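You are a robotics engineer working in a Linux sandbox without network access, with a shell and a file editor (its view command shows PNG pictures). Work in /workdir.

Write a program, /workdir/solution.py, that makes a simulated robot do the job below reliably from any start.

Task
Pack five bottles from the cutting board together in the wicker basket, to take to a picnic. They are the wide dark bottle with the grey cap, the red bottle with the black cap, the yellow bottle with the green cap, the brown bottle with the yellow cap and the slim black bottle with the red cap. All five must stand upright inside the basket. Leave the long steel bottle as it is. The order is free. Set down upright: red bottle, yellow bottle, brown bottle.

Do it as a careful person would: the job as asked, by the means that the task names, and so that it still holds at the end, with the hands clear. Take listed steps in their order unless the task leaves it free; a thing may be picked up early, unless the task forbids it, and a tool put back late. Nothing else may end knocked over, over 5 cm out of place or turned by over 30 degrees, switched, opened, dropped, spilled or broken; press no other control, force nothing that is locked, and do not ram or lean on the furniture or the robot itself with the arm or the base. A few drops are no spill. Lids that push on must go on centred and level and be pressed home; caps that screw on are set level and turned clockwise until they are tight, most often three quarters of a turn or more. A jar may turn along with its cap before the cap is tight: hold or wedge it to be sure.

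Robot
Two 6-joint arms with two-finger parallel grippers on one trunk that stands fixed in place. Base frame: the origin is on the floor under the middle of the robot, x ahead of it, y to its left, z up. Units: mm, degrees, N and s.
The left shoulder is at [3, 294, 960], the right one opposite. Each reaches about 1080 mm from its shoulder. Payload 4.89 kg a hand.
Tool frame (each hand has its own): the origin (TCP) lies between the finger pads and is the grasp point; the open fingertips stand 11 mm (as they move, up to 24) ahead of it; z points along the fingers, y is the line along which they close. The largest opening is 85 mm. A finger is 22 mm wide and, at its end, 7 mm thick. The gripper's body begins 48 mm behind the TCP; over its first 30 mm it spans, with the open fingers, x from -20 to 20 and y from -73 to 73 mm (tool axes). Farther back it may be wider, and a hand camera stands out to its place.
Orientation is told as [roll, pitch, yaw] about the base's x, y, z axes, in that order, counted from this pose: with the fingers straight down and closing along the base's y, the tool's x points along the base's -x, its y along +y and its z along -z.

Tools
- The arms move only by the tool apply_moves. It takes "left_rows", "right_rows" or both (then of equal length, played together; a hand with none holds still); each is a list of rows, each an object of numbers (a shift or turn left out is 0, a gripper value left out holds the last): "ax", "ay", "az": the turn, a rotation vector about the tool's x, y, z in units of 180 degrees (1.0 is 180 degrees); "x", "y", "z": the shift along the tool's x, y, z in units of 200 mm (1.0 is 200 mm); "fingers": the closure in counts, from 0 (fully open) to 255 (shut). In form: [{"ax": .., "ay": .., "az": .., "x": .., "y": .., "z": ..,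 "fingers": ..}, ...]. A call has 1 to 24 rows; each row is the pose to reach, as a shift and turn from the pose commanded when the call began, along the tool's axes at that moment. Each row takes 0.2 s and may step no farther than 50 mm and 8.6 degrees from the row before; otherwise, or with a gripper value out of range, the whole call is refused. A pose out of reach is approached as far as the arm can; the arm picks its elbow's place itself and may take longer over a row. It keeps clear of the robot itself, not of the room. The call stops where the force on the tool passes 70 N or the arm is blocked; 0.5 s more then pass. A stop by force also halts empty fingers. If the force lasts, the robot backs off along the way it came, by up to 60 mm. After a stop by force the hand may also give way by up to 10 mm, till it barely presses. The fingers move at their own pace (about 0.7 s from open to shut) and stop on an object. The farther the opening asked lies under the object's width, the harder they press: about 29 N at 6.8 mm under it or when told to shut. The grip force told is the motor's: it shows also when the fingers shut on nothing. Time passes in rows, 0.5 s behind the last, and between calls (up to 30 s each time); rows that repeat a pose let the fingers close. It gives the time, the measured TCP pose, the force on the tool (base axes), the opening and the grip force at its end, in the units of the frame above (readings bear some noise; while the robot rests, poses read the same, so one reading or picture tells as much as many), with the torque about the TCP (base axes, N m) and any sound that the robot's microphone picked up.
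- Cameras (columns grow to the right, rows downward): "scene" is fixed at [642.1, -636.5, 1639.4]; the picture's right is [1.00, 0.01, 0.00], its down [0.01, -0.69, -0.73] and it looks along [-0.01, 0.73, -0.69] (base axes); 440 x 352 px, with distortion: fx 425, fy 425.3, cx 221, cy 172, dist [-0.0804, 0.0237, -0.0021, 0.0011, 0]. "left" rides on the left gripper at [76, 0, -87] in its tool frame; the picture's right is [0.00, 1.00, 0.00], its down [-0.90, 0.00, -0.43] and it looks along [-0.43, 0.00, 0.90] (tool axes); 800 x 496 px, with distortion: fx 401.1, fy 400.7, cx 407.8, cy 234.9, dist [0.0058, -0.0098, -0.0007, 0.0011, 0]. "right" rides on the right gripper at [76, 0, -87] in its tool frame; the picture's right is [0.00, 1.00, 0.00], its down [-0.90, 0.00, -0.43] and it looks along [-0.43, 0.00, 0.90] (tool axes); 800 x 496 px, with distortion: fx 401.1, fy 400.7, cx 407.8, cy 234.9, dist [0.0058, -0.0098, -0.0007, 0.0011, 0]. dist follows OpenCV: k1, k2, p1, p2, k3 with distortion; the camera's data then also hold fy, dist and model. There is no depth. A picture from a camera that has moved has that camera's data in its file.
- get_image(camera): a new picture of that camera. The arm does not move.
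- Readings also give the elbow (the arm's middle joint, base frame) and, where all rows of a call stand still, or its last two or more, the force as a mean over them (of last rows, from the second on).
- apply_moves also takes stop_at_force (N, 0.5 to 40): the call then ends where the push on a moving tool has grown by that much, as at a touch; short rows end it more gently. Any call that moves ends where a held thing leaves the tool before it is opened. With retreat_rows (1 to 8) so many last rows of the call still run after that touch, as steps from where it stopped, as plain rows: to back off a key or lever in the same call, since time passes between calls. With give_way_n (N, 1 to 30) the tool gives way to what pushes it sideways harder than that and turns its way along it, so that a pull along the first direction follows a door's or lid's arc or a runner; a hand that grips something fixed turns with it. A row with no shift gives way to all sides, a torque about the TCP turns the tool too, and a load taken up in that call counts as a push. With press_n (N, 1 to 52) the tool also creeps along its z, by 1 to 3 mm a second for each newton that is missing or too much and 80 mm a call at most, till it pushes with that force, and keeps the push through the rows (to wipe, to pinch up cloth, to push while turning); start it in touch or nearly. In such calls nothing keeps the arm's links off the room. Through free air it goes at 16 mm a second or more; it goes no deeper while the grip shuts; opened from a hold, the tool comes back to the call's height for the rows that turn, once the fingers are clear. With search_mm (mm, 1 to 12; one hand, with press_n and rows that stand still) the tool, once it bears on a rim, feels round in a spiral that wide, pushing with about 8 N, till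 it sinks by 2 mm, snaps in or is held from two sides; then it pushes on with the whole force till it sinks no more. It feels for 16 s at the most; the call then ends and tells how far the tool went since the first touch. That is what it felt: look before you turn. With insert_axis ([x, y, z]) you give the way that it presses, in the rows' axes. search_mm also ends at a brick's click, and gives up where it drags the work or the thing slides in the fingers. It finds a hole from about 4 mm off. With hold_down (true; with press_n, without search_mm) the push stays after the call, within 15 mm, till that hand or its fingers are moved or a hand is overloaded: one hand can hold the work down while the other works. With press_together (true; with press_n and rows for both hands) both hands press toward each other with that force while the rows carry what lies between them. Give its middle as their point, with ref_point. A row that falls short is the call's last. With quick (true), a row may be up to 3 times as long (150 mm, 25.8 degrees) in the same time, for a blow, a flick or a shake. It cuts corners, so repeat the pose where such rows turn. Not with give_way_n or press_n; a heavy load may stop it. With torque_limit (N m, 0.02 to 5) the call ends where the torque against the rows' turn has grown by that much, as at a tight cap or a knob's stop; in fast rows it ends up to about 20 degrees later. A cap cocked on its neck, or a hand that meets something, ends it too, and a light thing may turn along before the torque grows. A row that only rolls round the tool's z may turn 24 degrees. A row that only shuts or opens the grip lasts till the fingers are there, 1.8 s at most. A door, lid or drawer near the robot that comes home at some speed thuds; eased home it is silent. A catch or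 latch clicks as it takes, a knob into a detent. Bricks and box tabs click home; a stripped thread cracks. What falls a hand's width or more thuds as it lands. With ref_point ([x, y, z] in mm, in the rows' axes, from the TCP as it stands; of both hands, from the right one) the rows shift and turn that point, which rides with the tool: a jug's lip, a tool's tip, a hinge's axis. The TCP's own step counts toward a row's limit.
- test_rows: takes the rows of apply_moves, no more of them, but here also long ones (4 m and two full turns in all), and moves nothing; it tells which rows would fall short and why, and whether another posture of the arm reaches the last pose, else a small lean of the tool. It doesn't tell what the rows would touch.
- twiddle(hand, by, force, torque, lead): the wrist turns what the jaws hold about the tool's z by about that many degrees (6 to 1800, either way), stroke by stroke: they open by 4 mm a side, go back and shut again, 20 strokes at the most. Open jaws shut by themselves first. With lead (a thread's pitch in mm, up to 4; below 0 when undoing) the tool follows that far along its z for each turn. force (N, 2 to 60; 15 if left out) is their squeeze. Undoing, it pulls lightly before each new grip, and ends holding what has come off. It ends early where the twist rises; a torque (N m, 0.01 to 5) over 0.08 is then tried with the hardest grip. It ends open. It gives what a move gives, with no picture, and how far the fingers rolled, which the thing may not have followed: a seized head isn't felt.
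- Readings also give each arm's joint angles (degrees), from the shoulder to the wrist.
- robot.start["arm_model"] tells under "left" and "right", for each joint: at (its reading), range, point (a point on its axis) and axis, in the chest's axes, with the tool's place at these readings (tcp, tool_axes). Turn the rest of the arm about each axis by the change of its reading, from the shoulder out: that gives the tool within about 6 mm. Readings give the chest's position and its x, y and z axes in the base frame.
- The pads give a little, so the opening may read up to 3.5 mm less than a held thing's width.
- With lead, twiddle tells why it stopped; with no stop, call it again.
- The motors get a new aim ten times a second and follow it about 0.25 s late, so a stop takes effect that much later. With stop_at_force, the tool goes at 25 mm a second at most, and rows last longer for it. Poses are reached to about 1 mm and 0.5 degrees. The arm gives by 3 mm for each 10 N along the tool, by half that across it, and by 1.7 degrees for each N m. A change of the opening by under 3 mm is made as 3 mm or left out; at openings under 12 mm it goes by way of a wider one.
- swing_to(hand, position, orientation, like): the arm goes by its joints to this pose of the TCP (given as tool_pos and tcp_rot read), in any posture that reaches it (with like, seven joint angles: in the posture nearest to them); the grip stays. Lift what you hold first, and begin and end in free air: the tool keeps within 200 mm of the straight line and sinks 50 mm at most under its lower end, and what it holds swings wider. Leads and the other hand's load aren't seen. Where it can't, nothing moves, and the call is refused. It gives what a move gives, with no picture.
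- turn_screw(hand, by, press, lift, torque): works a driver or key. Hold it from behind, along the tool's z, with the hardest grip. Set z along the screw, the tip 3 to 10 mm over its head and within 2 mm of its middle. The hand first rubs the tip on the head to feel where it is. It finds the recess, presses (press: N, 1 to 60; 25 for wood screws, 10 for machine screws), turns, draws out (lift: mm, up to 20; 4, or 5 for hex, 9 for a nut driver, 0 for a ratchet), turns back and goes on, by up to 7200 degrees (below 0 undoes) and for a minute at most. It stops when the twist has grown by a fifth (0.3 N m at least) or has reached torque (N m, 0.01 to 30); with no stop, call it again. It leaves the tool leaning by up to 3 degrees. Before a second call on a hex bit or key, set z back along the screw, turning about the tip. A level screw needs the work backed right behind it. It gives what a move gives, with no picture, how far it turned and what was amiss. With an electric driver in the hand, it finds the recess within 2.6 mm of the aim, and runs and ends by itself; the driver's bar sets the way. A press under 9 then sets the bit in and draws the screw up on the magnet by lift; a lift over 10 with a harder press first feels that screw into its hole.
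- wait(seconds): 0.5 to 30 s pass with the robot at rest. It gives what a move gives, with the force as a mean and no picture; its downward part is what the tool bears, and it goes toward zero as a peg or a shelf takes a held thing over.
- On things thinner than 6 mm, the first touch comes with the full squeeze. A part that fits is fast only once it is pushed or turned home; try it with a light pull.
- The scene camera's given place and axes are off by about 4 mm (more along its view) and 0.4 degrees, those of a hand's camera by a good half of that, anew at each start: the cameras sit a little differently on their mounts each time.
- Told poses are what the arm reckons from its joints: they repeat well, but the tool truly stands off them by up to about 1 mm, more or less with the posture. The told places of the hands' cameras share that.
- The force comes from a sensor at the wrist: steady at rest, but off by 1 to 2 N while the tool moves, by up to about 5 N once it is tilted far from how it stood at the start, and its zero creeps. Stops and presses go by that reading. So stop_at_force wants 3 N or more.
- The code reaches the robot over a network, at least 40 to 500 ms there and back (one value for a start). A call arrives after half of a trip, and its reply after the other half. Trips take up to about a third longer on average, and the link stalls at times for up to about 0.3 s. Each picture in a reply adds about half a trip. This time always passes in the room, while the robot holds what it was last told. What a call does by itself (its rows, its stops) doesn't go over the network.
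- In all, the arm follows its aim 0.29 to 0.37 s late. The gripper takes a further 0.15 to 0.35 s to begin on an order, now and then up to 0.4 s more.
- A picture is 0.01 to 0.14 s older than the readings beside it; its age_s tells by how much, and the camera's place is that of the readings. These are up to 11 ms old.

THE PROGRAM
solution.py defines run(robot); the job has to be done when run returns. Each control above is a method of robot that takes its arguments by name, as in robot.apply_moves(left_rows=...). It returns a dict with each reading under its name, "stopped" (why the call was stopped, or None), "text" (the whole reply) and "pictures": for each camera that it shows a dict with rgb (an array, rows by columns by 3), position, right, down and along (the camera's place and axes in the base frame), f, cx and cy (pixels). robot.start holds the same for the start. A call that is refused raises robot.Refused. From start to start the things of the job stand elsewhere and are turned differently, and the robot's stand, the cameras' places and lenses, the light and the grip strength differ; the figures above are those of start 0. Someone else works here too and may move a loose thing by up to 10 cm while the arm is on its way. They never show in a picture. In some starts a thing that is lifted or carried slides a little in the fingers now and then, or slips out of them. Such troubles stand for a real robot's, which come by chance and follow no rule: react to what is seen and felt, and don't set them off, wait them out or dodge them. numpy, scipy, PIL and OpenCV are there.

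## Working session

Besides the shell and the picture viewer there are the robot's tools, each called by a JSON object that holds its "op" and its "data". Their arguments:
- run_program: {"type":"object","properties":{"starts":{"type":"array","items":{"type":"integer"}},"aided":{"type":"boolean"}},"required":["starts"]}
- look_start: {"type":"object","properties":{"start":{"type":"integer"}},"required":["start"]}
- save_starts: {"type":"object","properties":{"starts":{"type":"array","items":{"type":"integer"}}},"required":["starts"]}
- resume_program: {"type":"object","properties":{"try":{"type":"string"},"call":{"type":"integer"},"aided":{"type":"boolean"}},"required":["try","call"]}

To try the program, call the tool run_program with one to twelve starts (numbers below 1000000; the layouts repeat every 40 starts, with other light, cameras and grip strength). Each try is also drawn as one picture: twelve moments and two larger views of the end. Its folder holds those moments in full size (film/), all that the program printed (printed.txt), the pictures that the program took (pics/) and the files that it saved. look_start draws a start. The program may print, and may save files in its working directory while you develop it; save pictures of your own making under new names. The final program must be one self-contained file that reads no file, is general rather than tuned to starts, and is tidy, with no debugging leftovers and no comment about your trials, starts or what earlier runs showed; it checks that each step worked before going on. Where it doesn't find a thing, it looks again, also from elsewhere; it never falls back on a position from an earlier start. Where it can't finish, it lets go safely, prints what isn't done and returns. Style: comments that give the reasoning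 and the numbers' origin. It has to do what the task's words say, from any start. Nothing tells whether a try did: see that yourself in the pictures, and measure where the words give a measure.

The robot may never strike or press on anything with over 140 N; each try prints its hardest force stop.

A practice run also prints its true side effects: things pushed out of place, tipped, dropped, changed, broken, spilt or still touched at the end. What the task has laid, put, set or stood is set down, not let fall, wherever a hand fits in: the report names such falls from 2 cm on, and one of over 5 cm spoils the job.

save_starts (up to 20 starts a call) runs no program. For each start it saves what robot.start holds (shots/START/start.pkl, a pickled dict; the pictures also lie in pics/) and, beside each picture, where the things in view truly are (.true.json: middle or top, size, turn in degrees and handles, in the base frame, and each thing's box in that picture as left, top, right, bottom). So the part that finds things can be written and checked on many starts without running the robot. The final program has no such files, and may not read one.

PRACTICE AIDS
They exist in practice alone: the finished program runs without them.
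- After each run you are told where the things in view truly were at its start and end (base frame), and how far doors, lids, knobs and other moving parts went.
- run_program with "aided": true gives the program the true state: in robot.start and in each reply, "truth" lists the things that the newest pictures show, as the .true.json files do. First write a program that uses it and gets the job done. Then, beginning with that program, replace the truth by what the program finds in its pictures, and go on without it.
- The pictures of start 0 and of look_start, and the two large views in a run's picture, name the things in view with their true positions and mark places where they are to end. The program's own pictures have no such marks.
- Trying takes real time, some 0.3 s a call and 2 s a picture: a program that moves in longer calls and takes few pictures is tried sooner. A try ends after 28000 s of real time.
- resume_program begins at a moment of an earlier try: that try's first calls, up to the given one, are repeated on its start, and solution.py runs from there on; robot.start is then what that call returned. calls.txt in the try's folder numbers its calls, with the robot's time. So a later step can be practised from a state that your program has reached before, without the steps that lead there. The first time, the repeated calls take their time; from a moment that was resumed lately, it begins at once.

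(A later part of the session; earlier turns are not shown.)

```bash
cd /workdir && cat src/b_vision.py
```

```text
COLOURS = {
    "green": [((80, 150), (0.25, 1), (0.06, 1))],
    "yellow": [((38, 66), (0.5, 1), (0.15, 1)), ((42, 66), (0.26, 1), (0.95, 1))],
    "red": [((-12, 9), (0.6, 1), (0.1, 1)), ((-12, 7), (0.3, 1), (0.8, 1))],
    "brown": [((14, 31), (0.9, 1), (0.12, 1))],
    "black": [((-180, 180), (0, 1), (0, 0.16)), ((-180, 180), (0, 0.45), (0, 0.3))],
    "dull": [((-180, 180), (0, 1), (0, 0.14)), ((-180, 180), (0, 0.45), (0, 0.4)), ((-180, 180), (0, 0.15), (0, 1))],
    "grey": [((-180, 180), (0, 0.42), (0.2, 1))],
    "violet": [((-140, -8), (0.15, 1), (0.04, 1))],
    "wood": [((14, 32), (0.6, 1), (0.1, 1))],
    "wicker": [((31, 42), (0.52, 0.88), (0.25, 1))],
}


def ramp(value, zero, one):
    return np.clip((value - zero) / (one - zero), 0, 1)


def mean(values, weights, least=1e-6):
    return (values * weights).sum(-1) / np.maximum(weights.sum(-1), least)


class View:
    def __init__(self, picture, pose, opening):
        self.position = np.array(picture["position"], float)
        lens = np.array([[picture["f"], 0, picture["cx"]], [0, picture["fy"], picture["cy"]], [0, 0, 1.0]])
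        self.matrix = lens @ np.array([picture["right"], picture["down"], picture["along"]])
        rgb = cv2.undistort(np.asarray(picture["rgb"], np.float32) / 255, lens, np.array(picture["dist"], float))
        rgb = cv2.GaussianBlur(rgb, (0, 0), 0.8)
        self.tones = np.log(rgb + 0.06)
        self.hsv = cv2.cvtColor(rgb, cv2.COLOR_RGB2HSV)
        self.hsv[..., 0] = (self.hsv[..., 0] + 180) % 360 - 180
        self.pose, self.opening, self.focal_length, self.maps = pose, opening, picture["f"], {}
        self.depth = np.zeros(rgb.shape[:2], np.float32)
        self.depth[4:-4, 4:-4] = 2000
        for x, y, z in finger_boxes(opening):
            for side in (1, -1):
                corners = np.array(list(itertools.product(x, y, np.maximum(z, -70)))) * [1, side, 1]
                self.hide(pose.p + corners @ pose.R.T)

    def pixels(self, points):
        seen = (points - self.position) @ self.matrix.T
        return np.clip(seen[..., :2] / np.maximum(seen[..., 2:], 1), -3000, 3000).astype(np.float32)

    def pixel_size(self, point):
        return np.linalg.norm(point - self.position) / self.focal_length

    def hide(self, points):
        cv2.fillConvexPoly(self.depth, cv2.convexHull(self.pixels(points)).astype(np.int32), 0)

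    def among(self, things):
        view = copy.copy(self)
        view.depth = np.full_like(self.depth, 2000)
        points = np.vstack([np.empty((0, 3)), *(thing.surface() for thing in things)])
        distances = np.linalg.norm(points - self.position, axis=1)
        order = np.argsort(-distances)
        for pixel, distance in zip(self.pixels(points[order]).astype(int).tolist(), distances[order]):
            cv2.circle(view.depth, pixel, int(6 * self.focal_length / distance), distance, -1)
        view.depth = np.minimum(view.depth, self.depth)
        return view

    def shows(self, points):
        return 1.0 * (self.read(self.depth, points) > np.linalg.norm(points - self.position, axis=-1) - 15)

    def colour(self, name):
        if name not in self.maps:
            shares = []
            for ranges in COLOURS[name]:
                low, high = np.array(ranges, np.float32).T
                soft = np.array([5, 0.1, np.clip(0.4 * max(low[2], high[2] % 1), 0.01, 0.15)], np.float32)
                shares.append(np.clip(1 + np.minimum(self.hsv - low, high - self.hsv) / soft, 0, 1).prod(-1))
            self.maps[name] = np.max(shares, 0)
        return self.maps[name]

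    def read(self, image, points):
        pixels = self.pixels(points)
        values = cv2.remap(image, pixels.reshape(-1, *pixels.shape[-2:]), None, cv2.INTER_LINEAR)
        return values.reshape(*points.shape[:-1], *image.shape[2:])

    def contrast(self, points, across):
        step = np.linalg.norm(self.read(self.tones, points + across) - self.read(self.tones, points - across), axis=-1)
        return step / (step + 0.35)


def finger_offset(view):
    y, z = np.meshgrid(view.opening / 2 + np.arange(-4, 13, 0.1), np.arange(-14.0, 6))
    edges = []
    for side in (1, -1):
        face = view.pose.p + np.stack([np.full_like(y, 11), side * y, z], -1) @ view.pose.R.T
        edges.append(np.median(np.diff(view.read(view.tones, face).mean(-1)), 0))
    return (np.correlate(*edges, "full").argmax() - len(edges[0]) + 1) * 0.1 / 2


def plane(middle, half, step, z):
    x, y = np.meshgrid(*(m + np.arange(-half, half + step / 2, step) for m in middle[:2]), indexing="ij")
    return np.stack([x, y, np.full_like(x, z)], -1)


class Aspect:
    """How a batch of bottles stands to a camera."""

    def __init__(self, view, tops, axes):
        self.tops, toward = tops, view.position - tops
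        side = unit(np.cross(axes, toward) + [1e-6, 0, 0])
        self.frame = np.stack([np.cross(side, axes), side, np.broadcast_to(axes, side.shape)], -2)
        self.camera = np.einsum("nij,nj->ni", self.frame, toward)[:, None]

    def place(self, points):
        return self.tops[:, None] + points @ self.frame


def cap_match(view, kind, aspect, probe):
    spokes = heading(np.arange(5.0, 360, 10))
    above = aspect.camera[..., 2]
    facing = (aspect.camera * spokes).sum(-1) > kind.cap_radius
    lower = np.where(above > 0, facing, np.where(above < -kind.cap_height, ~facing, np.arange(36) % 2 == 0))
    outline = kind.cap_radius * spokes - kind.cap_height * lower[..., None] * UP
    seen = view.shows(aspect.place(outline + 1.5 * spokes))
    fill = view.read(view.colour(kind.cap_colour), aspect.place(0.7 * outline - 0.15 * kind.cap_height * UP))
    edge = view.contrast(aspect.place(outline), probe * spokes @ aspect.frame)
    return mean(edge * (0.4 + 0.6 * fill), seen) * ramp(mean(fill, seen), 0, 0.7), seen.mean(-1)


def body_match(view, kind, aspect):
    angle, height = (a.ravel() for a in np.meshgrid(np.arange(15.0, 360, 30), np.linspace(0.58, 0.82, 4) * kind.height))
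    skin = kind.radius_at(height)[:, None] * heading(angle) + (height - kind.height)[:, None] * UP
    slope = (kind.radius_at(height - 3) - kind.radius_at(height + 3)) / 6
    rays = unit(aspect.camera - skin)
    shown = np.maximum((rays * (heading(angle) + slope[:, None] * UP)).sum(-1), 0)
    for level in (0, -kind.cap_height):
        crossing = skin + rays * (level - skin[:, 2:]) / np.maximum(rays[..., 2:], 1e-3)
        shown *= np.linalg.norm(crossing[..., :2], axis=-1) > kind.cap_radius + 2
    shown *= view.shows(aspect.place(skin))
    fill = view.read(view.colour(kind.body_colour), aspect.place(skin))
    return ramp(((fill * shown).sum(-1) + 0.3) / (shown.sum(-1) + 0.6), 0.05, 0.55)


class Sighting(NamedTuple):
    bottle: Bottle
    cap: float
    body: float
    seen: float


def sight(view, bottle, reach=7.5):
    kind, top = bottle.kind, bottle.top
    for half, step, probe in ((reach, 1.5, 1.5), (1.5, 0.3, 0.7)):
        tops = plane(top, half, step, top[2]).reshape(-1, 3)
        scores, seen = cap_match(view, kind, Aspect(view, tops, bottle.axis), probe)
        top = tops[np.argmax(scores * ramp(seen, 0.2, 0.6))]
    aspect = Aspect(view, top[None], bottle.axis)
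    score, seen = cap_match(view, kind, aspect, max(1.0, 1.8 * view.pixel_size(top)))
    return Sighting(Bottle(kind, top, bottle.axis), score[0], body_match(view, kind, aspect)[0], seen[0])


def likely_standing(view, kind, board, basket):
    tops = plane(board, 260, 2.5, BOARD_Z + kind.height)
    tops[basket.depth_inside(tops) > 0, 2] = BASKET_FLOOR_Z + kind.height
    cap = cv2.blur(view.read(view.colour(kind.cap_colour), tops), (7, 7))
    body = cv2.blur(view.read(view.colour(kind.body_colour), tops - 0.25 * kind.height * UP), (3, 3))
    reach = 2 * int(kind.radius / 2.5) + 3
    tops = tops[(cap > 0.5) & (cv2.dilate(body, np.ones((reach, reach))) > 0.3)]
    if not len(tops):
        return []
    aspect = Aspect(view, tops, UP)
    scores, seen = cap_match(view, kind, aspect, 1.5)
    scores *= body_match(view, kind, aspect) * (seen > 0.6)
    found = []
    while len(found) < 3 and scores.max() > 0.2:
        found.append(Bottle(kind, tops[scores.argmax()], UP))
        scores[np.linalg.norm(tops - found[-1].top, axis=1) < 14] = 0
    return found


def strongest_place(views, colour, middle, half, z, kernels):
    places = plane(middle, half, 4.0, z)
    evidence = sum((view.read(view.colour(colour), places) - 0.4) * view.shows(places) for view in views)
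    scores = np.array([cv2.filter2D(evidence, -1, k.astype(np.float32), borderType=cv2.BORDER_CONSTANT) for k in kernels])
    which, *cell = np.unravel_index(scores.argmax(), scores.shape)
    return which, places[tuple(cell)][:2], scores.max() / len(views)


def find_board(views, middle):
    beyond = rounded_box(plane([0, 0], 240, 4.0, 0)[..., :2], BOARD_HALF)
    kernel = np.where(np.abs(beyond) < 30, -np.sign(beyond), 0.0)
    _, board, score = strongest_place(views, "wood", middle, 480, BOARD_Z, [kernel / np.abs(kernel).sum()])
    return board, score


def rim_match(view, poses, probe):
    """poses (N,3) x, y, yaw"""
    line = np.c_[Basket(np.zeros(2), 0.0).ring(RIM_RADIUS, 90), np.zeros(90)]
    turns = Rotation.from_euler("z", -poses[:, 2:], degrees=True).as_matrix()
    points = line @ turns + np.c_[poses[:, :2], np.full(len(poses), RIM_Z)][:, None]
    across = unit(np.cross(np.roll(points, 1, 1) - np.roll(points, -1, 1), view.position - points))
    bright = view.tones[..., :2].mean(-1)
    edges = 0
    for side in (across, -across):
        step = view.read(bright, points + (RIM_RADIUS - probe) * side) - view.read(bright, points + (RIM_RADIUS + probe) * side)
        edges = edges + np.maximum(step, 0) / (np.abs(step) + 0.3) / 2
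    seen = view.shows(points)
    return mean(edges * (0.3 + 0.7 * view.read(view.colour("wicker"), points)), seen), seen.mean(-1)


def refit_basket(views, basket):
    pose = np.array([*basket.middle, basket.yaw])
    grid = np.array(list(itertools.product(np.arange(-3.0, 4), repeat=3))) * [1, 1, 0.7]
    for step, probe in ((2.0, 2.5), (0.7, 1.3), (0.25, 1.3)):
        scores, seen = np.moveaxis([rim_match(view, pose + step * grid, probe) for view in views], 0, -1)
        strayed = np.linalg.norm((pose + step * grid - [*basket.middle, basket.yaw]) * [1, 1, 6], axis=1)
        best = (mean(scores, seen) - 0.001 * strayed).argmax()
        pose = pose + step * grid[best]
    scores, seen = np.moveaxis([rim_match(view, pose[None], 2.5) for view in views], 0, -1)[:, 0]
    return Basket(pose[:2], pose[2]), mean(scores, seen), seen.max()


def find_basket(views, board):
    yaws, cells = np.arange(0.0, 180, 5), plane([0, 0], 140, 4.0, 0)
    kernels = []
    for yaw in yaws:
        aside = np.abs(Basket(np.zeros(2), yaw).depth_inside(cells) + RIM_RADIUS)
        kernels.append((aside < 5) - 0.5 * (np.abs(aside - 13) < 5))
    which, middle, _ = strongest_place(views, "wicker", board, 360, RIM_Z, kernels)
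    return refit_basket(views, Basket(middle, yaws[which]))


SURE = 0.3


def confirm(view, bottle, others=(), reach=12):
    """The bottle as this view shows it near where it is expected; False if it isn't there; None if hidden."""
    ray = bottle.top + np.arange(20, 200, 8)[:, None] * unit(view.position - bottle.top)
    if any(other.distance(ray).min() < bottle.kind.cap_radius for other in others if other.kind is not bottle.kind):
        return None
    found = sight(view, bottle, reach)
    if found.cap * max(found.body, 0.7) > SURE and found.seen > 0.6:
        return found.bottle
    return False if cap_match(view, bottle.kind, Aspect(view, bottle.top[None], bottle.axis), 1.0)[1][0] > 0.9 else None


def find_standing(views, kind, board, basket):
    best, best_score = None, SURE
    for guess in [guess for view in views for guess in likely_standing(view, kind, board, basket)]:
        sightings = sorted((s for s in (sight(view, guess) for view in views) if s.seen > 0.6),
                           key=lambda s: -s.cap * s.body)
        if len(sightings) > 1 and sightings[1].cap * sightings[1].body > best_score:
            best_score = sightings[1].cap * sightings[1].body
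            best = Bottle(kind, np.mean([s.bottle.top for s in sightings[:2]], 0), UP)
    return best


def wall_match(view, kind, aspect, probe):
    heights = np.tile(np.linspace(0.06, 0.94, 12) * (kind.height - kind.cap_height), 2)
    radii = kind.radius_at(heights)
    ahead = np.minimum(radii / np.maximum(aspect.camera[..., 0], 1), 1)
    outward = np.stack([ahead, np.repeat([1, -1], 12) * np.sqrt(1 - ahead ** 2), 0 * ahead], -1)
    points = aspect.place(radii[:, None] * outward + (heights - kind.height)[:, None] * UP)
    seen = view.shows(points) * (ahead < 0.8)
    return mean(view.contrast(points, probe * outward @ aspect.frame), seen), seen.mean(-1)


def fill_match(view, kind, aspect):
    angle, height = (a.ravel() for a in np.meshgrid([-55.0, -20, 20, 55], np.linspace(0.06, 0.8, 8) * kind.height))
    points = aspect.place(kind.radius_at(height)[:, None] * heading(angle) + (height - kind.height)[:, None] * UP)
    seen = view.shows(points)
    return mean(view.read(view.colour(kind.body_colour), points), seen), seen.mean(-1)


def pose_match(views, kind, tops, axes, probe):
    parts = []
    for view in views:
        aspect = Aspect(view, tops, axes)
        step = max(probe, 1.5 * view.pixel_size(tops[0]))
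        parts.append([cap_match(view, kind, aspect, step), wall_match(view, kind, aspect, step), fill_match(view, kind, aspect)])
    scores, seen = np.transpose(parts, (2, 1, 3, 0))
    cap, wall, fill = mean(scores, seen, 0.3 * len(views))
    return np.sqrt(cap * (0.15 + wall)) * (0.5 + 0.5 * ramp(fill, 0, 0.5) + 0.2 * fill)


def implausibility(kind, tops, axes, basket, others):
    heights = np.linspace(kind.radius, kind.height - 12, 6)
    spine = tops[:, None] + (heights - kind.height)[:, None] * axes[:, None]
    gaps = np.min([(thing.distance(spine) - kind.radius_at(heights)).min(-1) for thing in (basket, *others)], 0)
    floor = np.where(basket.depth_inside(tops - kind.height * axes) > 0, BASKET_FLOOR_Z, BOARD_Z)
    lowest = Bottle(kind, tops, axes).lowest - floor
    lean = np.degrees(np.arccos(axes[:, 2]))
    unpropped = np.minimum(np.minimum(lean, np.abs(lean - 90)), np.maximum(gaps - 2, 0))
    return 0.012 * np.maximum(-gaps - 3, 0) + 0.006 * (np.minimum(np.abs(lowest), 20) + np.minimum(unpropped, 15))


def fit_pose(views, guess, basket, others, spread=1.0):
    random = np.random.default_rng(0)
    kind, middle, axis = guess.kind, guess.top - 0.25 * guess.kind.height * guess.axis, guess.axis
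    for size in spread * np.geomspace(1, 0.06, 9):
        shifts, turns = random.normal(size=(2, 200, 3)) * size * np.linspace(0, 1, 200)[:, None] ** 0.5
        axes = unit(axis + 0.16 * turns)
        middles = middle + 7 * shifts
        tops = middles + 0.25 * kind.height * axes
        scores = pose_match(views, kind, tops, axes, 3 * size) - implausibility(kind, tops, axes, basket, others)
        best = np.argsort(-scores)[:4]
        middle, axis = middles[best].mean(0), unit(axes[best].mean(0))
    return Bottle(kind, middle + 0.25 * kind.height * axis, axis), scores.max()


def best_fit(views, kind, tops, axes, promise, basket, others):
    chosen = np.unravel_index(np.argsort(-promise, None)[:6000], promise.shape)
    tops, axes = tops[chosen], axes[chosen[1]]
    scores = pose_match(views, kind, tops, axes, 4.0) - 0.5 * implausibility(kind, tops, axes, basket, others)
    fits = []
    for _ in range(6):
        best = scores.argmax()
        fits.append(fit_pose(views, Bottle(kind, tops[best], axes[best]), basket, others))
        scores[np.linalg.norm(tops - tops[best], axis=1) + 60 * np.linalg.norm(axes - axes[best], axis=1) < 25] = -9
    return max(fits, key=lambda fit: fit[1])


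def share_of(colour, views, points):
    flat = points.reshape(len(points), -1, 3)
    shares, seen = (np.stack(parts, -1) for parts in zip(*((v.read(v.colour(colour), flat), v.shows(flat)) for v in views)))
    return mean(shares, seen, 1.5).reshape(points.shape[:-1])


def find_steel(views, board, basket, others):
    views = [view.among([basket, *others]) for view in views]
    axes = heading(np.arange(0.0, 360, 10))
    middles = plane(board, 180, 7.0, BOARD_Z + STEEL.radius).reshape(-1, 1, 3)
    promise = share_of("dull", views, middles[:, :, None] + np.linspace(-100, 100, 5)[:, None] * axes[:, None]).mean(-1)
    promise *= np.all([np.abs(middles[..., :2] + end * axes[:, :2] - board) < BOARD_HALF for end in (-90, 90)], (0, -1))
    return best_fit(views, STEEL, middles + STEEL.height / 2 * axes, axes, promise, basket, others)


def find_any_way_up(views, kind, board, basket, others):
    views = [view.among([basket, *others]) for view in views]
    step = 7.0
    cells = np.stack([plane(board, 280, step, z) for z in np.arange(BOARD_Z - 10, BOARD_Z + 200, step)], 2)
    vacant = np.min([thing.distance(cells) for thing in (basket, *others)], 0) > 5
    cap, body = (uniform_filter(vacant * share_of(colour, views, cells), 3) for colour in (kind.cap_colour, kind.body_colour))
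    caps = np.array(np.unravel_index(np.argsort(-cap * maximum_filter(body, 15), None)[:6000], cap.shape)).T
    rise = 1 - np.arange(300) / 260
    axes = np.sqrt(1 - rise ** 2)[:, None] * heading(137.5 * np.arange(300)) + rise[:, None] * UP
    along = np.array([0.2, 0.3, 0.45, 0.8]) * kind.height
    spine = caps[:, None, None] - np.round(along[:, None] * axes[:, None] / step).astype(int)
    filled = np.pad(body, 25)[tuple(np.moveaxis(spine + 25, -1, 0))].mean(-1)
    tops = cells[tuple(caps.T)][:, None] + kind.cap_height / 2 * axes
    lowest = Bottle(kind, tops, axes).lowest - BOARD_Z
    promise = cap[tuple(caps.T)][:, None] * (filled + 0.1) * (lowest > -26) * (1 - 0.3 * ramp(lowest, 12, 30))
    return best_fit(views, kind, tops, axes, promise, basket, others)
```

```bash
cd /workdir && cat src/c_plan.py
```

```text
GRIP_AHEAD = 8.0
TILTS = np.arange(0.0, 71, 10)
AZIMUTHS = np.arange(10.0, 141, 10)
LOW, OVER_RIM = 32.0, 121.0
HARM_WEIGHT = 4e-5
CARRY_LEVELS = (LOW, 70.0, OVER_RIM, 175.0, 210.0)


def pick_opening(kind):
    return min(2 * kind.cap_radius + 24, 85.0)


def release_opening(kind):
    return 2 * kind.cap_radius + 14


def cap_grasp(bottle, axes):
    return Pose(bottle.top - bottle.kind.grip_depth * UP - GRIP_AHEAD * axes[..., 2], axes)


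def holding(held, axes, xy, lowest):
    """The hand's pose with these axes that has the held bottle's middle over xy and its lowest point at that height."""
    turned = Pose(np.zeros(3), axes).carry(held)
    return Pose(np.array([*(xy[:2] - turned.middle[:2]), lowest - turned.lowest]), axes)


def risk(clearance):
    return np.exp(-np.minimum(clearance, 40) / 4)


def stack(poses):
    return Pose(*map(np.array, zip(*poses)))


def separations(a, b, weights=(1, 1, 1)):
    cosines = (np.einsum("aij,bij->ab", a.R, b.R) - 1) / 2
    return np.linalg.norm((a.p[:, None] - b.p) * weights, axis=-1) + 2 * np.degrees(np.arccos(np.clip(cosines, -1, 1)))


def turning_stages(start, goal):
    first, last = solve_arm(stack([start, goal]))[0][:, 6]
    if abs(last - first) < 130:
        return [start.R, goal.R]
    shares = np.linspace(0, 1, 4)
    unrolled = blend(Pose(start.p, start.R @ about_z(-first)), Pose(goal.p, goal.R @ about_z(-last)), shares)
    return list(unrolled.R @ about_z(first + shares * (last - first)))


class Route(NamedTuple):
    poses: list
    cost: float


def cheapest_route(nodes, tolls, points, obstacles, margins):
    room, lengths, ends = clearances(nodes, points, obstacles), separations(nodes, nodes), nodes.at(slice(2))
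    for margin in margins:
        def needed(poses):
            return np.minimum(margin, (room[:2] - 1.5 + 0.05 * separations(poses, ends, (1, 1, 0))[..., None]).min(1))

        @functools.cache
        def is_free(a, b):
            poses = blend(nodes.at(a), nodes.at(b), np.linspace(0, 1, int(lengths[a, b] / 12) + 3)[1:-1])
            return reachable(poses, -4).all() and (clearances(poses, points, obstacles) >= needed(poses)).all()

        usable = reachable(nodes, -3) & (room >= needed(nodes)).all(-1)
        usable[:2] = True
        usable = np.flatnonzero(usable)
        costs = (tolls * (lengths + 1) + 60)[usable][:, usable]
        for _ in range(250):
            totals, following = dijkstra(costs, indices=1, return_predecessors=True)
            if np.isinf(totals[0]):
                break
            path = [0]
            while path[-1] != 1:
                path.append(following[path[-1]])
            blocked = next((leg for leg in zip(path, path[1:]) if not is_free(*usable[list(leg)])), None)
            if not blocked:
                return Route([nodes.at(i) for i in usable[path[1:]]], totals[0])
            costs[blocked] = costs[blocked[::-1]] = np.inf
    return None


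def free_route(start, goal, opening, obstacles):
    nodes = [start, goal]
    for end in (start, goal):
        home = np.degrees(np.arctan2(*(SHOULDER - end.p)[1::-1]))
        backs = [0 * UP] + [far * heading(home + aside) for far in (45, 110) for aside in (0, -45, 45)]
        nodes += [end.shifted(back + rise * UP) for back in backs for rise in (0, 45, 90, 130, 170, 240)]
    highest = max(start.p, goal.p, key=lambda p: p[2])
    nodes += [Pose(highest - drop * UP, R) for R in turning_stages(start, goal) for drop in (0, 100, 170)]
    return cheapest_route(stack(nodes), 1, hand_points(opening), obstacles, (24, 12))


def harm_to(other, places, kind):
    reach = kind.radius + other.kind.radius
    return 60 * ramp(np.linalg.norm(places[..., :2] - other.middle[:2], axis=-1), reach + 4, reach - 10)


def fall_harm(places, kind, board, basket, bottles=()):
    inside = basket.depth_inside(places)
    height = ramp(places[..., 2] - BOARD_Z, 40, 140)
    over_rim = ramp(np.abs(inside + RIM_RADIUS) - RIM_RADIUS, kind.radius + 4, kind.radius - 4)
    near_edge = ramp(rounded_box(places[..., :2] - board, BOARD_HALF), -kind.radius - 40, 0) * (inside < 0)
    return 1 + 10 * height + 20 * over_rim + 80 * near_edge * (height + 0.1) + sum(
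        harm_to(other, places, kind) for other in bottles)


def gates(kind, basket):
    return basket.ring(2 * RIM_RADIUS + kind.radius + 14, 20)


def carry_route(start, goal, held, board, basket, obstacles):
    ends = [pose.carry(held) for pose in (start, goal)]
    columns = [end.middle[:2] for end in ends]
    columns += [*gates(held.kind, basket), *basket.ring(-held.kind.radius - 10, 6),
                *(columns[0] + 70 * heading(np.arange(0.0, 360, 45))[:, :2])]
    places = [np.append(end.middle[:2], end.lowest) for end in ends]
    turns = [start.R, goal.R]
    for R, column, level in itertools.product(turning_stages(start, goal), columns, CARRY_LEVELS):
        places.append(np.append(column, BOARD_Z + level))
        turns.append(R)
    nodes = stack([holding(held, R, place, place[2]) for R, place in zip(turns, places)])
    places = np.array(places)
    apart = np.abs(places[:, None] - places) > 2
    a, b = np.nonzero(~apart[..., :2].any(-1) | ~apart[..., 2])
    tolls = np.full(apart.shape[:2], np.inf)
    tolls[a, b] = fall_harm(np.linspace(places[a], places[b], 16), held.kind, board, basket,
                            [thing for thing in obstacles if isinstance(thing, Bottle)]).mean(0)
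    points = np.vstack([hand_points(2 * held.kind.cap_radius), held.surface()])
    return cheapest_route(nodes, tolls, points, obstacles, (10, 6))


def packing_gaps(places, radii, count):
    first, second = np.triu_indices(len(radii), 1)
    first, second = first[first < count], second[first < count]
    between = np.linalg.norm(places[first] - places[second], axis=1) - radii[first] - radii[second]
    walls = BASKET_HALF - np.abs(places[:count]) - radii[:count, None]
    corners = -rounded_box(places[:count], BASKET_HALF, BASKET_CORNER) - radii[:count]
    return np.concatenate([between, walls.ravel(), corners])


def widen_gaps(places, packed):
    radii = np.array([kind.radius for kind in [*places, *packed]])
    fixed = np.reshape(list(packed.values()), (-1, 2))

    def gaps(x):
        return packing_gaps(np.vstack([x[:-1].reshape(-1, 2), fixed]), radii, len(places))

    x = minimize(lambda x: -x[-1] - np.minimum(gaps(x), 14).sum() / 50, np.append(list(places.values()), 0),
                 method="SLSQP", constraints={"type": "ineq", "fun": lambda x: gaps(x) - x[-1]},
                 options={"maxiter": 40, "ftol": 1e-3}).x
    return gaps(x).min(), dict(zip(places, x[:-1].reshape(-1, 2)))


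def packings(bottles, basket):
    packed = {bottle.kind: basket.local(bottle.top) for bottle in bottles}
    kinds, found = [kind for kind in KINDS if kind not in packed], []
    if not packed:
        rows = np.array([[35, 23], [-50, 30], [-60, -30], [0, -37], [60, -37]])
        for small in itertools.permutations(KINDS[2:]):
            gap, places = widen_gaps(dict(zip([*KINDS[:2], *small], rows)), {})
            found += [(gap, {kind: place * mirror for kind, place in places.items()})
                      for mirror in itertools.product((1, -1), repeat=2)]
        return found
    random = np.random.default_rng(0)
    for _ in range(12 * len(kinds)):
        taken = dict(packed)
        for kind in kinds:
            spots = random.uniform(-1, 1, (60, 2)) * (BASKET_HALF - kind.radius - 5)
            gaps = [np.linalg.norm(spots - place, axis=1) - kind.radius - other.radius for other, place in taken.items()]
            taken[kind] = spots[np.min([np.zeros(60), *gaps], 0).argmax()]
        gap, places = widen_gaps({kind: taken[kind] for kind in kinds}, packed)
        if all(max(np.linalg.norm(places[k] - other[k]) for k in kinds) > 12 for _, other in found):
            found.append((gap, places))
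    best = max(gap for gap, _ in found)
    return sorted((f for f in found if f[0] > best - 2), key=lambda f: -f[0])[:12]


class GraspTable:
    def __init__(self, bottle, opening, rise, fixed):
        self.axes = hand_axes(*np.meshgrid(AZIMUTHS, TILTS))
        poses = cap_grasp(bottle, self.axes)
        self.usable = reachable(poses, 6) & reachable(poses.shifted(rise * UP), 3) & (solve_arm(poses)[0][..., 6] > 0)
        self.clearance = gauge(poses.at(self.usable), hand_points(opening))
        self.bias = 1e-4 * np.abs(AZIMUTHS - 55) + 0.02 * ~reachable(poses.shifted(70 * UP)) + 1e3 * ~self.usable
        self.fixed = fixed

    def costs(self, others):
        costs = self.bias.copy()
        costs[self.usable] += sum(risk(self.clearance(thing)) for thing in [*self.fixed, *others])
        return costs


class DropTable(GraspTable):
    def __init__(self, target, board, basket, fixed):
        super().__init__(target, release_opening(target.kind), OVER_RIM, fixed)
        self.bias += 2e-4 * (50 + heading(AZIMUTHS)[:, :2] @ (target.top[:2] - basket.middle))
        starts = np.c_[gates(target.kind, basket), np.full(20, BOARD_Z + OVER_RIM)]
        self.kind, self.ways = target.kind, np.linspace(starts, [*target.top[:2], BOARD_Z + OVER_RIM], 16)
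        self.lengths = np.linalg.norm(self.ways[-1] - starts, axis=1)
        self.harm = (OVER_RIM * fall_harm(starts - OVER_RIM / 2 * UP, target.kind, board, basket)
                     + self.lengths * fall_harm(self.ways, target.kind, board, basket).mean(0))

    def way_in(self, packed):
        over = sum(harm_to(other, self.ways, self.kind).mean(0) for other in packed)
        return HARM_WEIGHT * (self.harm + self.lengths * over).min()


class Step(NamedTuple):
    cost: float
    way_in: float
    bottle: Bottle
    pick_axes: np.ndarray
    drop_axes: np.ndarray
    places: dict

    @property
    def grasp(self):
        return self.bottle.kind, round(self.pick_axes[2, 2], 2)


def possible_steps(waiting, packed, board, basket, fixed):
    picks = {bottle: GraspTable(bottle, pick_opening(bottle.kind), LOW, fixed) for bottle in waiting}
    steps = []
    for gap, places in packings(packed, basket):
        targets = {b: Bottle.standing(b.kind, basket.world(places[b.kind]), BASKET_FLOOR_Z) for b in waiting}
        drops = {bottle: DropTable(target, board, basket, fixed) for bottle, target in targets.items()}

        @functools.cache
        def first_steps(left):
            options = []
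            for bottle in left:
                rest, moved = left - {bottle}, [targets[b] for b in waiting if b not in left]
                pick, drop = (table[bottle].costs([*rest, *moved]) for table in (picks, drops))
                way_in = drops[bottle].way_in([*packed, *moved])
                after = min((step.cost for step in first_steps(rest)), default=100 * len(rest) + 10 * risk(gap))
                totals = pick.min(1) + drop.min(1) + 3e-4 * np.abs(TILTS - 30) + way_in + after
                options += [Step(totals[t], way_in, bottle, picks[bottle].axes[t, pick[t].argmin()],
                                 drops[bottle].axes[t, drop[t].argmin()], places)
                            for t in range(len(TILTS)) if max(pick[t].min(), drop[t].min()) < risk(2)]
            return options

        steps += first_steps(frozenset(waiting))
    return steps
```

```bash
cd /workdir && cat src/d_hand.py src/e_job.py; cat dev/build.sh dev/spy.py dev/dropper.py
```

```text
ROW_TIME, ROW_TURN, ROWS_PER_CALL = 0.2, 8.0, 24
FREE_SPEED, CARRY_SPEED, FEEL_SPEED, TOUCH_SPEED = 200.0, 75.0, 25.0, 7.5
FULL_OPENING = 85.3


class Hand:
    def __init__(self, robot, side):
        self.robot, self.side = robot, side
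        self.note(robot.start)

    def note(self, reply):
        turn = Rotation.from_euler("xyz", reply[f"{self.side}_tcp_rot"], degrees=True).as_matrix()
        self.pose = Pose(np.array(reply[f"{self.side}_tool_pos"]), turn @ FINGERS_DOWN)
        self.width = reply[f"{self.side}_width"]
        self.force = np.array(reply[f"{self.side}_wrist_force"])
        self.stopped = reply.get("stopped")

    def play(self, poses, opening=None, **options):
        rows = []
        for pose in poses:
            shift, turn = (pose.p - self.pose.p) @ self.pose.R / 200, turn_between(self.pose, pose) / 180
            rows.append(dict(zip(("x", "y", "z", "ax", "ay", "az"), map(float, [*shift, *turn]))))
            if opening is not None:
                rows[-1]["fingers"] = round(255 * (1 - opening / FULL_OPENING))
        self.note(self.robot.apply_moves(**{f"{self.side}_rows": rows}, **options))

    def is_at(self, pose, mm, degrees):
        return np.linalg.norm(pose.p - self.pose.p) < mm and np.linalg.norm(turn_between(self.pose, pose)) < degrees

    def move(self, goal, speed=FREE_SPEED, opening=None, **options):
        while True:
            steps = max(np.linalg.norm(goal.p - self.pose.p) / (speed * ROW_TIME),
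                        np.linalg.norm(turn_between(self.pose, goal)) / (ROW_TURN * np.sqrt(speed / FREE_SPEED)))
            eased = "stop_at_force" not in options
            rows = int(steps * (1.5 if eased else 1)) + 1
            calls = rows // (ROWS_PER_CALL - 1) + 1
            shares = np.linspace(0, 1, rows // calls + 2)[1:]
            if eased:
                shares = np.append(shares * shares * (3 - 2 * shares), 1)
            poses = [Pose(p, R) for p, R in zip(*blend(self.pose, goal, shares / calls))]
            self.play(poses, opening, **options)
            if self.stopped or not self.is_at(poses[-1], 8, 4):
                return False
            if calls == 1:
                return True

    def settle(self, goal):
        if not self.is_at(goal, 0.6, 0.3):
            self.move(goal, CARRY_SPEED)

    def grip(self, opening):
        self.play([self.pose], opening)

    def swing(self, pose):
        turn = Rotation.from_matrix(pose.R @ FINGERS_DOWN).as_euler("xyz", degrees=True)
        self.note(self.robot.swing_to(hand=self.side, position=pose.p.tolist(), orientation=turn.tolist(),
                                      like=solve_arm(pose)[0].tolist()))


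PARKED = Pose(np.array([300.0, 230.0, 1300.0]), FINGERS_DOWN)
FIRST_LOOKS = [(600, -160, 1370, 45, 47), (600, -160, 1370, 10, 47), (560, -100, 1370, 75, 47)]
LOOKOUTS = [(-190, -180, 1390, 50, 47), (-110, -250, 1390, 70, 48), (-260, -120, 1390, 30, 48), (-140, -60, 1360, 50, 35)]
ROUNDS = 20


class Setback(Exception):
    """An attempt has to be given up."""


def lookout(row, origin=(0, 0)):
    return Pose(np.add(row[:3], [*origin, 0.0]), hand_axes(*np.array(row[3:], float)))


class Job:
    def __init__(self, robot):
        self.robot, self.hand = robot, Hand(robot, "right")
        self.offsets = []
        self.board = self.basket = self.held = None
        self.room, self.bottles = [], {}
        self.failed_grasps = []

    def look(self):
        view = View(self.robot.get_image(camera="right")["pictures"]["right"], self.hand.pose, self.hand.width)
        self.offsets.append(finger_offset(view))
        view.position -= np.median(self.offsets) * self.hand.pose.R[:, 1]
        if self.held:
            view.hide(self.hand.pose.carry(self.held).surface())
        return view

    def obstacles(self, but=None):
        return [thing for thing in (*self.room, self.basket, *self.bottles.values()) if thing and thing is not but]

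    def is_packed(self, bottle):
        return self.basket.depth_inside(bottle.top) > bottle.kind.radius - 10

    def packed(self):
        return [bottle for bottle in self.bottles.values() if self.is_packed(bottle)]

    def follow(self, route, speed, opening=None, but_last=False):
        if route is None:
            raise Setback("there is no free way")
        for pose in route.poses[:-1] if but_last else route.poses:
            arrived = self.hand.move(pose, speed, opening)
            self.check_hold()
            if not arrived:
                raise Setback(f"the arm did not arrive ({self.hand.stopped})")

    def check_hold(self):
        if self.held and (self.hand.width < 2 * self.held.kind.cap_radius - 8 or "left the tool" in str(self.hand.stopped)):
            lost, self.held = self.hand.pose.carry(self.held), None
            self.bottles[lost.kind] = Bottle.standing(lost.kind, lost.top, self.basket.floor(lost.top))
            raise Setback(f"the {lost.kind.name} slipped out of the fingers")

    def travel(self, goal, opening=FULL_OPENING):
        self.follow(free_route(self.hand.pose, goal, FULL_OPENING, self.obstacles()), FREE_SPEED, opening)

    def carry(self, goal):
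        self.follow(carry_route(self.hand.pose, goal, self.held, self.board, self.basket, self.obstacles()), CARRY_SPEED)

    def get_ready(self):
        Hand(self.robot, "left").move(PARKED)
        views = []
        for row in FIRST_LOOKS:
            self.hand.swing(lookout(row))
            views.append(self.look())
            self.board, score = find_board(views, lookout(row).p)
            if score > 0.12:
                self.room = room_blocks(self.board)
                return
        raise Setback("the cutting board is not to be seen")

    def survey(self, expected):
        views, found, basket = [], {}, None
        for row in LOOKOUTS:
            self.travel(lookout(row, self.board))
            views.append(self.look())
            fit, score, seen = find_basket(views, self.board)
            if score < 0.33 or seen < 0.6:
                continue
            basket = fit
            for kind in KINDS:
                bottle = (found.get(kind) or kind in expected and confirm(views[-1], expected[kind], expected.values())
                          or find_standing(views, kind, self.board, basket))
                if bottle:
                    found[kind] = Bottle.standing(kind, bottle.top, basket.floor(bottle.top))
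            if len(found) == len(KINDS):
                break
        if not basket:
            raise Setback("the basket is not to be seen")
        self.basket, self.bottles = basket, found
        return views

    def choose_step(self):
        packed = self.packed()
        waiting = [bottle for bottle in self.bottles.values() if bottle not in packed]
        best, least, tried = None, np.inf, []
        steps = possible_steps(waiting, packed, self.board, self.basket, [*self.room, self.basket, *packed])
        for step in sorted(steps, key=lambda step: step.cost):
            if step.cost > least - 0.02 or best and len(tried) > 14:
                break
            if tried.count(step.grasp) < 2:
                tried.append(step.grasp)
                bottle = step.bottle
                grasp = cap_grasp(bottle, step.pick_axes)
                held = grasp.relative(bottle)
                goal = holding(held, step.drop_axes, self.basket.world(step.places[bottle.kind]), BOARD_Z + OVER_RIM)
                route = carry_route(grasp, goal, held, self.board, self.basket, self.obstacles(but=bottle))
                if route:
                    cost = step.cost - step.way_in + HARM_WEIGHT * route.cost + 0.03 * self.failed_grasps.count(step.grasp)
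                    if cost < least:
                        best, least = step, cost
        if not best:
            raise Setback("no bottle can be taken and packed without touching something")
        return best

    def hover_over(self, grasp):
        height = max(bottle.top[2] for bottle in self.bottles.values()) + 35
        for back in range(60, 200, 20):
            hover = grasp.shifted(-back * grasp.R[:, 2])
            hover = hover.shifted(max(height - hover.p[2], 0) * UP)
            if reachable(hover, 3):
                return hover
        return grasp.shifted(-60 * grasp.R[:, 2])

    def pick(self, kind, axes):
        opening = pick_opening(kind)
        hover = self.hover_over(cap_grasp(self.bottles[kind], axes))
        self.travel(hover, opening)
        view = self.look()
        for bottle in list(self.bottles.values()):
            if np.linalg.norm(bottle.top - self.bottles[kind].top) < 130 and not self.is_packed(bottle):
                seen = confirm(view, bottle, self.bottles.values())
                if seen is False or not seen and bottle.kind is kind:
                    del self.bottles[bottle.kind]
                    raise Setback(f"the {bottle.kind.name} is no longer where it was")
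                if bottle.kind is kind:
                    self.bottles[kind] = seen
        grasp = cap_grasp(self.bottles[kind], axes)
        self.follow(free_route(self.hand.pose, grasp, opening, self.obstacles(but=self.bottles[kind])), CARRY_SPEED, but_last=True)
        arrived = self.hand.move(grasp, FEEL_SPEED, stop_at_force=8)
        bottle = arrived and confirm(self.look(), self.bottles[kind], reach=6)
        if bottle:
            self.hand.settle(cap_grasp(bottle, axes))
            self.hand.grip(0)
            if -4.5 < self.hand.width - 2 * kind.cap_radius < 2.5:
                self.held = self.hand.pose.relative(bottle)
                self.held.top[1] = 0
                del self.bottles[kind]
                return
            self.hand.grip(opening)
        self.hand.move(hover, CARRY_SPEED)
        del self.bottles[kind]
        raise Setback(f"the {kind.name} was not between the fingers")

    def lower(self, goal):
        self.hand.settle(Pose(np.array([*goal.p[:2], self.hand.pose.p[2]]), goal.R))
        last_touch = 0.0
        for _ in range(6):
            if self.hand.pose.p[2] > goal.p[2] + 25:
                self.hand.move(goal.shifted(22 * UP), FEEL_SPEED, stop_at_force=5)
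            else:
                self.hand.move(goal.shifted(-10 * UP), TOUCH_SPEED, stop_at_force=4)
            self.check_hold()
            if self.hand.stopped:
                touch = self.hand.pose.p[2] - goal.p[2]
                if abs(touch - last_touch) < 2:
                    return touch < 30
                last_touch = touch
        return False

    def let_go(self):
        bottle, self.held = self.hand.pose.carry(self.held), None
        self.hand.grip(release_opening(bottle.kind))
        self.bottles[bottle.kind] = Bottle.standing(bottle.kind, bottle.top, self.basket.floor(bottle.top))
        self.rise(85)

    def rise(self, height):
        rises = [rise for rise in range(0, height + 1, 5) if reachable(self.hand.pose.shifted(rise * UP), -3)]
        self.hand.move(self.hand.pose.shifted(max(rises, default=0) * UP), CARRY_SPEED)

    def follow_basket(self, basket):
        for bottle in self.packed():
            self.bottles[bottle.kind] = Bottle.standing(bottle.kind, basket.world(self.basket.local(bottle.top)), BASKET_FLOOR_Z)
        self.basket = basket

    def place(self, step):
        kind, places, axes = step.bottle.kind, step.places, step.drop_axes
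        for _ in range(4):
            self.carry(holding(self.held, axes, self.basket.world(places[kind]), BOARD_Z + OVER_RIM))
            view = self.look()
            basket, score, seen = refit_basket([view], self.basket)
            if score < 0.3 and seen > 0.1:
                raise Setback("the basket is no longer where it was")
            self.follow_basket(basket)
            for bottle in self.packed():
                self.bottles[bottle.kind] = confirm(view, bottle, self.bottles.values(), reach=4.5) or bottle
            gap, places = widen_gaps(places, {b.kind: self.basket.local(b.top) for b in self.packed()})
            if self.lower(holding(self.held, axes, self.basket.world(places[kind]), BASKET_FLOOR_Z)):
                return self.let_go()
        raise Setback(f"the {kind.name} does not go down to the basket's floor")

    def put_back(self, grasp):
        self.carry(grasp.shifted(LOW * UP))
        self.lower(grasp)
        self.let_go()

    def pack_one(self):
        step = self.choose_step()
        self.failed_grasps.append(step.grasp)
        self.pick(step.bottle.kind, step.pick_axes)
        grasp = self.hand.pose
        try:
            self.place(step)
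        finally:
            if self.held:
                self.put_back(grasp)

    def work(self):
        self.get_ready()
        for _ in range(ROUNDS):
            try:
                self.survey(self.bottles)
                if len(self.packed()) == len(KINDS):
                    self.survey({})
                if len(self.packed()) == len(self.bottles):
                    return
                self.pack_one()
            except Setback as why:
                print(f"Trying again: {why}.")
                self.rise(60)


def run(robot):
    job = Job(robot)
    try:
        job.work()
    except (Setback, robot.Refused) as why:
        print(f"Stopping: {why}.")
    done = [bottle.kind for bottle in job.packed()] if job.basket else []
    missing = [kind.name for kind in KINDS if kind not in done]
    print("Not standing in the basket: " + ", ".join(missing) + "." if missing else "All five bottles stand in the basket.")
cd /workdir; cat src/*.py > solution.py; for f in "$@"; do cat dev/$f.py >> solution.py; done; python -m py_compile solution.py && rm -rf __pycache__; wc -l solution.py


# ---------------- development wrapper: logs calls and the truth, the job itself never sees the truth
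import pickle,time,traceback
NAMES={'greens bottle':GREENS,'soy sauce bottle':SOY,'lemon juice bottle':LEMON,'sesame oil bottle':SESAME,'hot sauce bottle':HOT}
LOG=open('dev.log','w',buffering=1)
def dlog(*a): print(*a,file=LOG)
np.set_printoptions(precision=1,suppress=True,linewidth=200)
class Spy:
    def __init__(s,robot):
        s.r=robot; s.start=robot.start; s.Refused=robot.Refused; s.n=0; s.T={}; s.last=robot.start; s.log=[]; s.eat(robot.start)
    def eat(s,r):
        tr=r.get('truth') or []
        if isinstance(tr,dict): tr=tr.get('things',sum([v if isinstance(v,list) else v.get('things',[]) for v in tr.values() if isinstance(v,(list,dict))],[]))
        for t in tr:
            if 'centre' in t:
                o=s.T.get(t['name'])
                if o and 'cap' not in t['name'] and (np.linalg.norm(np.subtract(o['centre'],t['centre']))>1.5 or o.get('tilt')!=t.get('tilt')): dlog('      truth',t['name'],o['centre'],'->',t['centre'],'tilt',t.get('tilt'),'yaw',t.get('yaw'))
                s.T[t['name']]=t
        return tr
    def __getattr__(s,k):
        f=getattr(s.r,k)
        def g(**a):
            r=f(**a); s.n+=1
            if 'right_tool_pos' in r:
                s.last=r; dlog(f"    [{s.n}] {k} t={r['clock']} p={r['right_tool_pos']} o={r['right_tcp_rot']} w={r['right_width']} F={r['right_wrist_force']} T={r['right_ft_torque']}",(r['stopped'] or '')[:110],[l for l in r['text'].split('\n') if 'sound' in l or 'heard' in l] or '')
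            tr=s.eat(r)
            if k=='get_image':
                dlog(f'    [{s.n}] picture {len(s.log)}')
                s.log.append(dict(n=s.n,cam=a['camera'],truth=tr,known=dict(s.T),p=s.last['right_tool_pos'],o=s.last['right_tcp_rot'],w=s.last['right_width'])); pickle.dump(s.log,open('log.pkl','wb'))
            return r
        return g
def true_xy(job,k):
    t=job.robot.T.get([n for n in NAMES if NAMES[n] is k][0]); return np.array(t['centre'][:2]) if t else np.zeros(2)
def wrap(name,before=None,after=None):
    f=getattr(Job,name)
    def g(self,*a,**k):
        dlog('>',name,before(self,*a) if before else '')
        try: r=f(self,*a,**k)
        except Exception as e: dlog('!',name,repr(e)); raise
        if after: dlog('<',name,after(self,r))
        return r
    setattr(Job,name,g)
def angles(R): return int(round(np.degrees(np.arctan2(-R[0,1],R[1,1])))),int(round(np.degrees(np.arctan2(R[2,0],-R[2,2]))))
def bask_err(j):
    t=j.robot.T.get('woven basket'); return (j.basket.middle-t['centre'][:2],round((j.basket.yaw-t['yaw']+90)%180-90,1)) if t else None
wrap('survey',after=lambda j,r:f"views {len(r)} off {np.median(j.offsets):.2f} board {j.board} basket err {bask_err(j)} "+' '.join(f'{k.name.split()[0]}{b.top[:2]-true_xy(j,k)}' for k,b in j.bottles.items()))
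wrap('choose_step',after=lambda j,s:f'{s.bottle.kind.name} cost {s.cost:.3f} pick {angles(s.pick_axes)} drop {angles(s.drop_axes)} at {s.places[s.bottle.kind]}')
wrap('pick',after=lambda j,r:f'err {(np.r_[j.hand.pose.carry(j.held).top[:2]-true_xy(j,j.held.kind),0])@j.hand.pose.R} w {j.hand.width}')
wrap('lower',before=lambda j,g:f'aim {g.carry(j.held).foot} local {j.basket.local(g.carry(j.held).foot)} basket err {bask_err(j)} held err {j.hand.pose.carry(j.held).top[:2]-true_xy(j,j.held.kind)}',after=lambda j,r:f'{r} foot {j.hand.pose.carry(j.held).foot}')
wrap('put_back')
_rb=refit_basket
def refit_basket(v,b):
    r=_rb(v,b); dlog(f'      rim score {r[1]:.2f} seen {r[2]:.2f}'); return r
_s=confirm
def confirm(v,b,o=(),reach=12):
    r=_s(v,b,o,reach); f=sight(v,b,reach); dlog(f'      confirm {b.kind.name} {bool(r) if r is not None else None} cap {f.cap:.2f} body {f.body:.2f} seen {f.seen:.2f} dist {np.linalg.norm(v.position-b.top):.0f}'); return r
_run=run
def run(robot):
    try: _run(Spy(robot))
    except Exception: print(traceback.format_exc()[-900:])
_ch=Job.check_hold
def check_hold(j):
    b=j.held and j.hand.pose.carry(j.held)
    try: _ch(j)
    except Setback: print(f'  slip call {j.robot.n} h {b.lowest-BOARD_Z:.0f} depth {j.basket.depth_inside(b.middle):.0f} r {b.kind.radius}'); raise
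Job.check_hold=check_hold

# practice harness: lets the n-th bottle go somewhere on its way over the rim, then takes the four lookouts and ends
class Done(Exception): pass
_carry=Job.carry
def carry(j,goal):
    if not hasattr(j,'rng'):
        j.rng=np.random.default_rng(int(abs(j.robot.start['right_tool_pos'][0]*10+j.offsets[0]*1000+j.basket.middle[0]*977))); j.when=j.rng.integers(5)
    if len(j.packed())<j.when: return _carry(j,goal)
    r=carry_route(j.hand.pose,goal,j.held,j.board,j.basket,j.obstacles()).poses
    k=j.held.kind; want=j.rng.uniform(-k.radius-14,k.radius*0.7)
    for p in r:
        if j.basket.depth_inside(p.carry(j.held).middle)<want: j.hand.move(p,CARRY_SPEED); continue
        n=int(np.linalg.norm(p.p-j.hand.pose.p)/12+np.linalg.norm(turn_between(p,j.hand.pose))/5)+2
        P=blend(j.hand.pose,p,np.linspace(0,1,n)[1:]); rows=[]; after=0
        for i in range(n-1):
            q=P.at(i); sh,tu=(q.p-j.hand.pose.p)@j.hand.pose.R/200,turn_between(j.hand.pose,q)/180
            rows.append(dict(zip(("x","y","z","ax","ay","az"),map(float,[*sh,*tu]))))
            if j.basket.depth_inside(q.carry(j.held).middle)>=want-8 or i==n-2:
                rows[-1]['fingers']=round(255*(1-(2*k.cap_radius+8)/85.3)); after+=1
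                if after>1: break
        j.hand.note(j.robot.apply_moves(right_rows=rows[-24:]))
        break
    j.held=None; j.hand.move(j.hand.pose); j.rise(70)
    for row in LOOKOUTS: j.travel(lookout(row,j.board)); j.look()
    j.travel(lookout(LOOKOUTS[0],j.board))
    print('dropped',k.name,'after',j.when,'at',round(want),'call',j.robot.n,[(n,t['centre'],t['tilt']) for n,t in j.robot.T.items() if n in NAMES and (t['tilt']>3 or NAMES[n] is k)])
    raise Done
Job.carry=carry
def run(robot):
    try: _run(Spy(robot))
    except Done: pass
```

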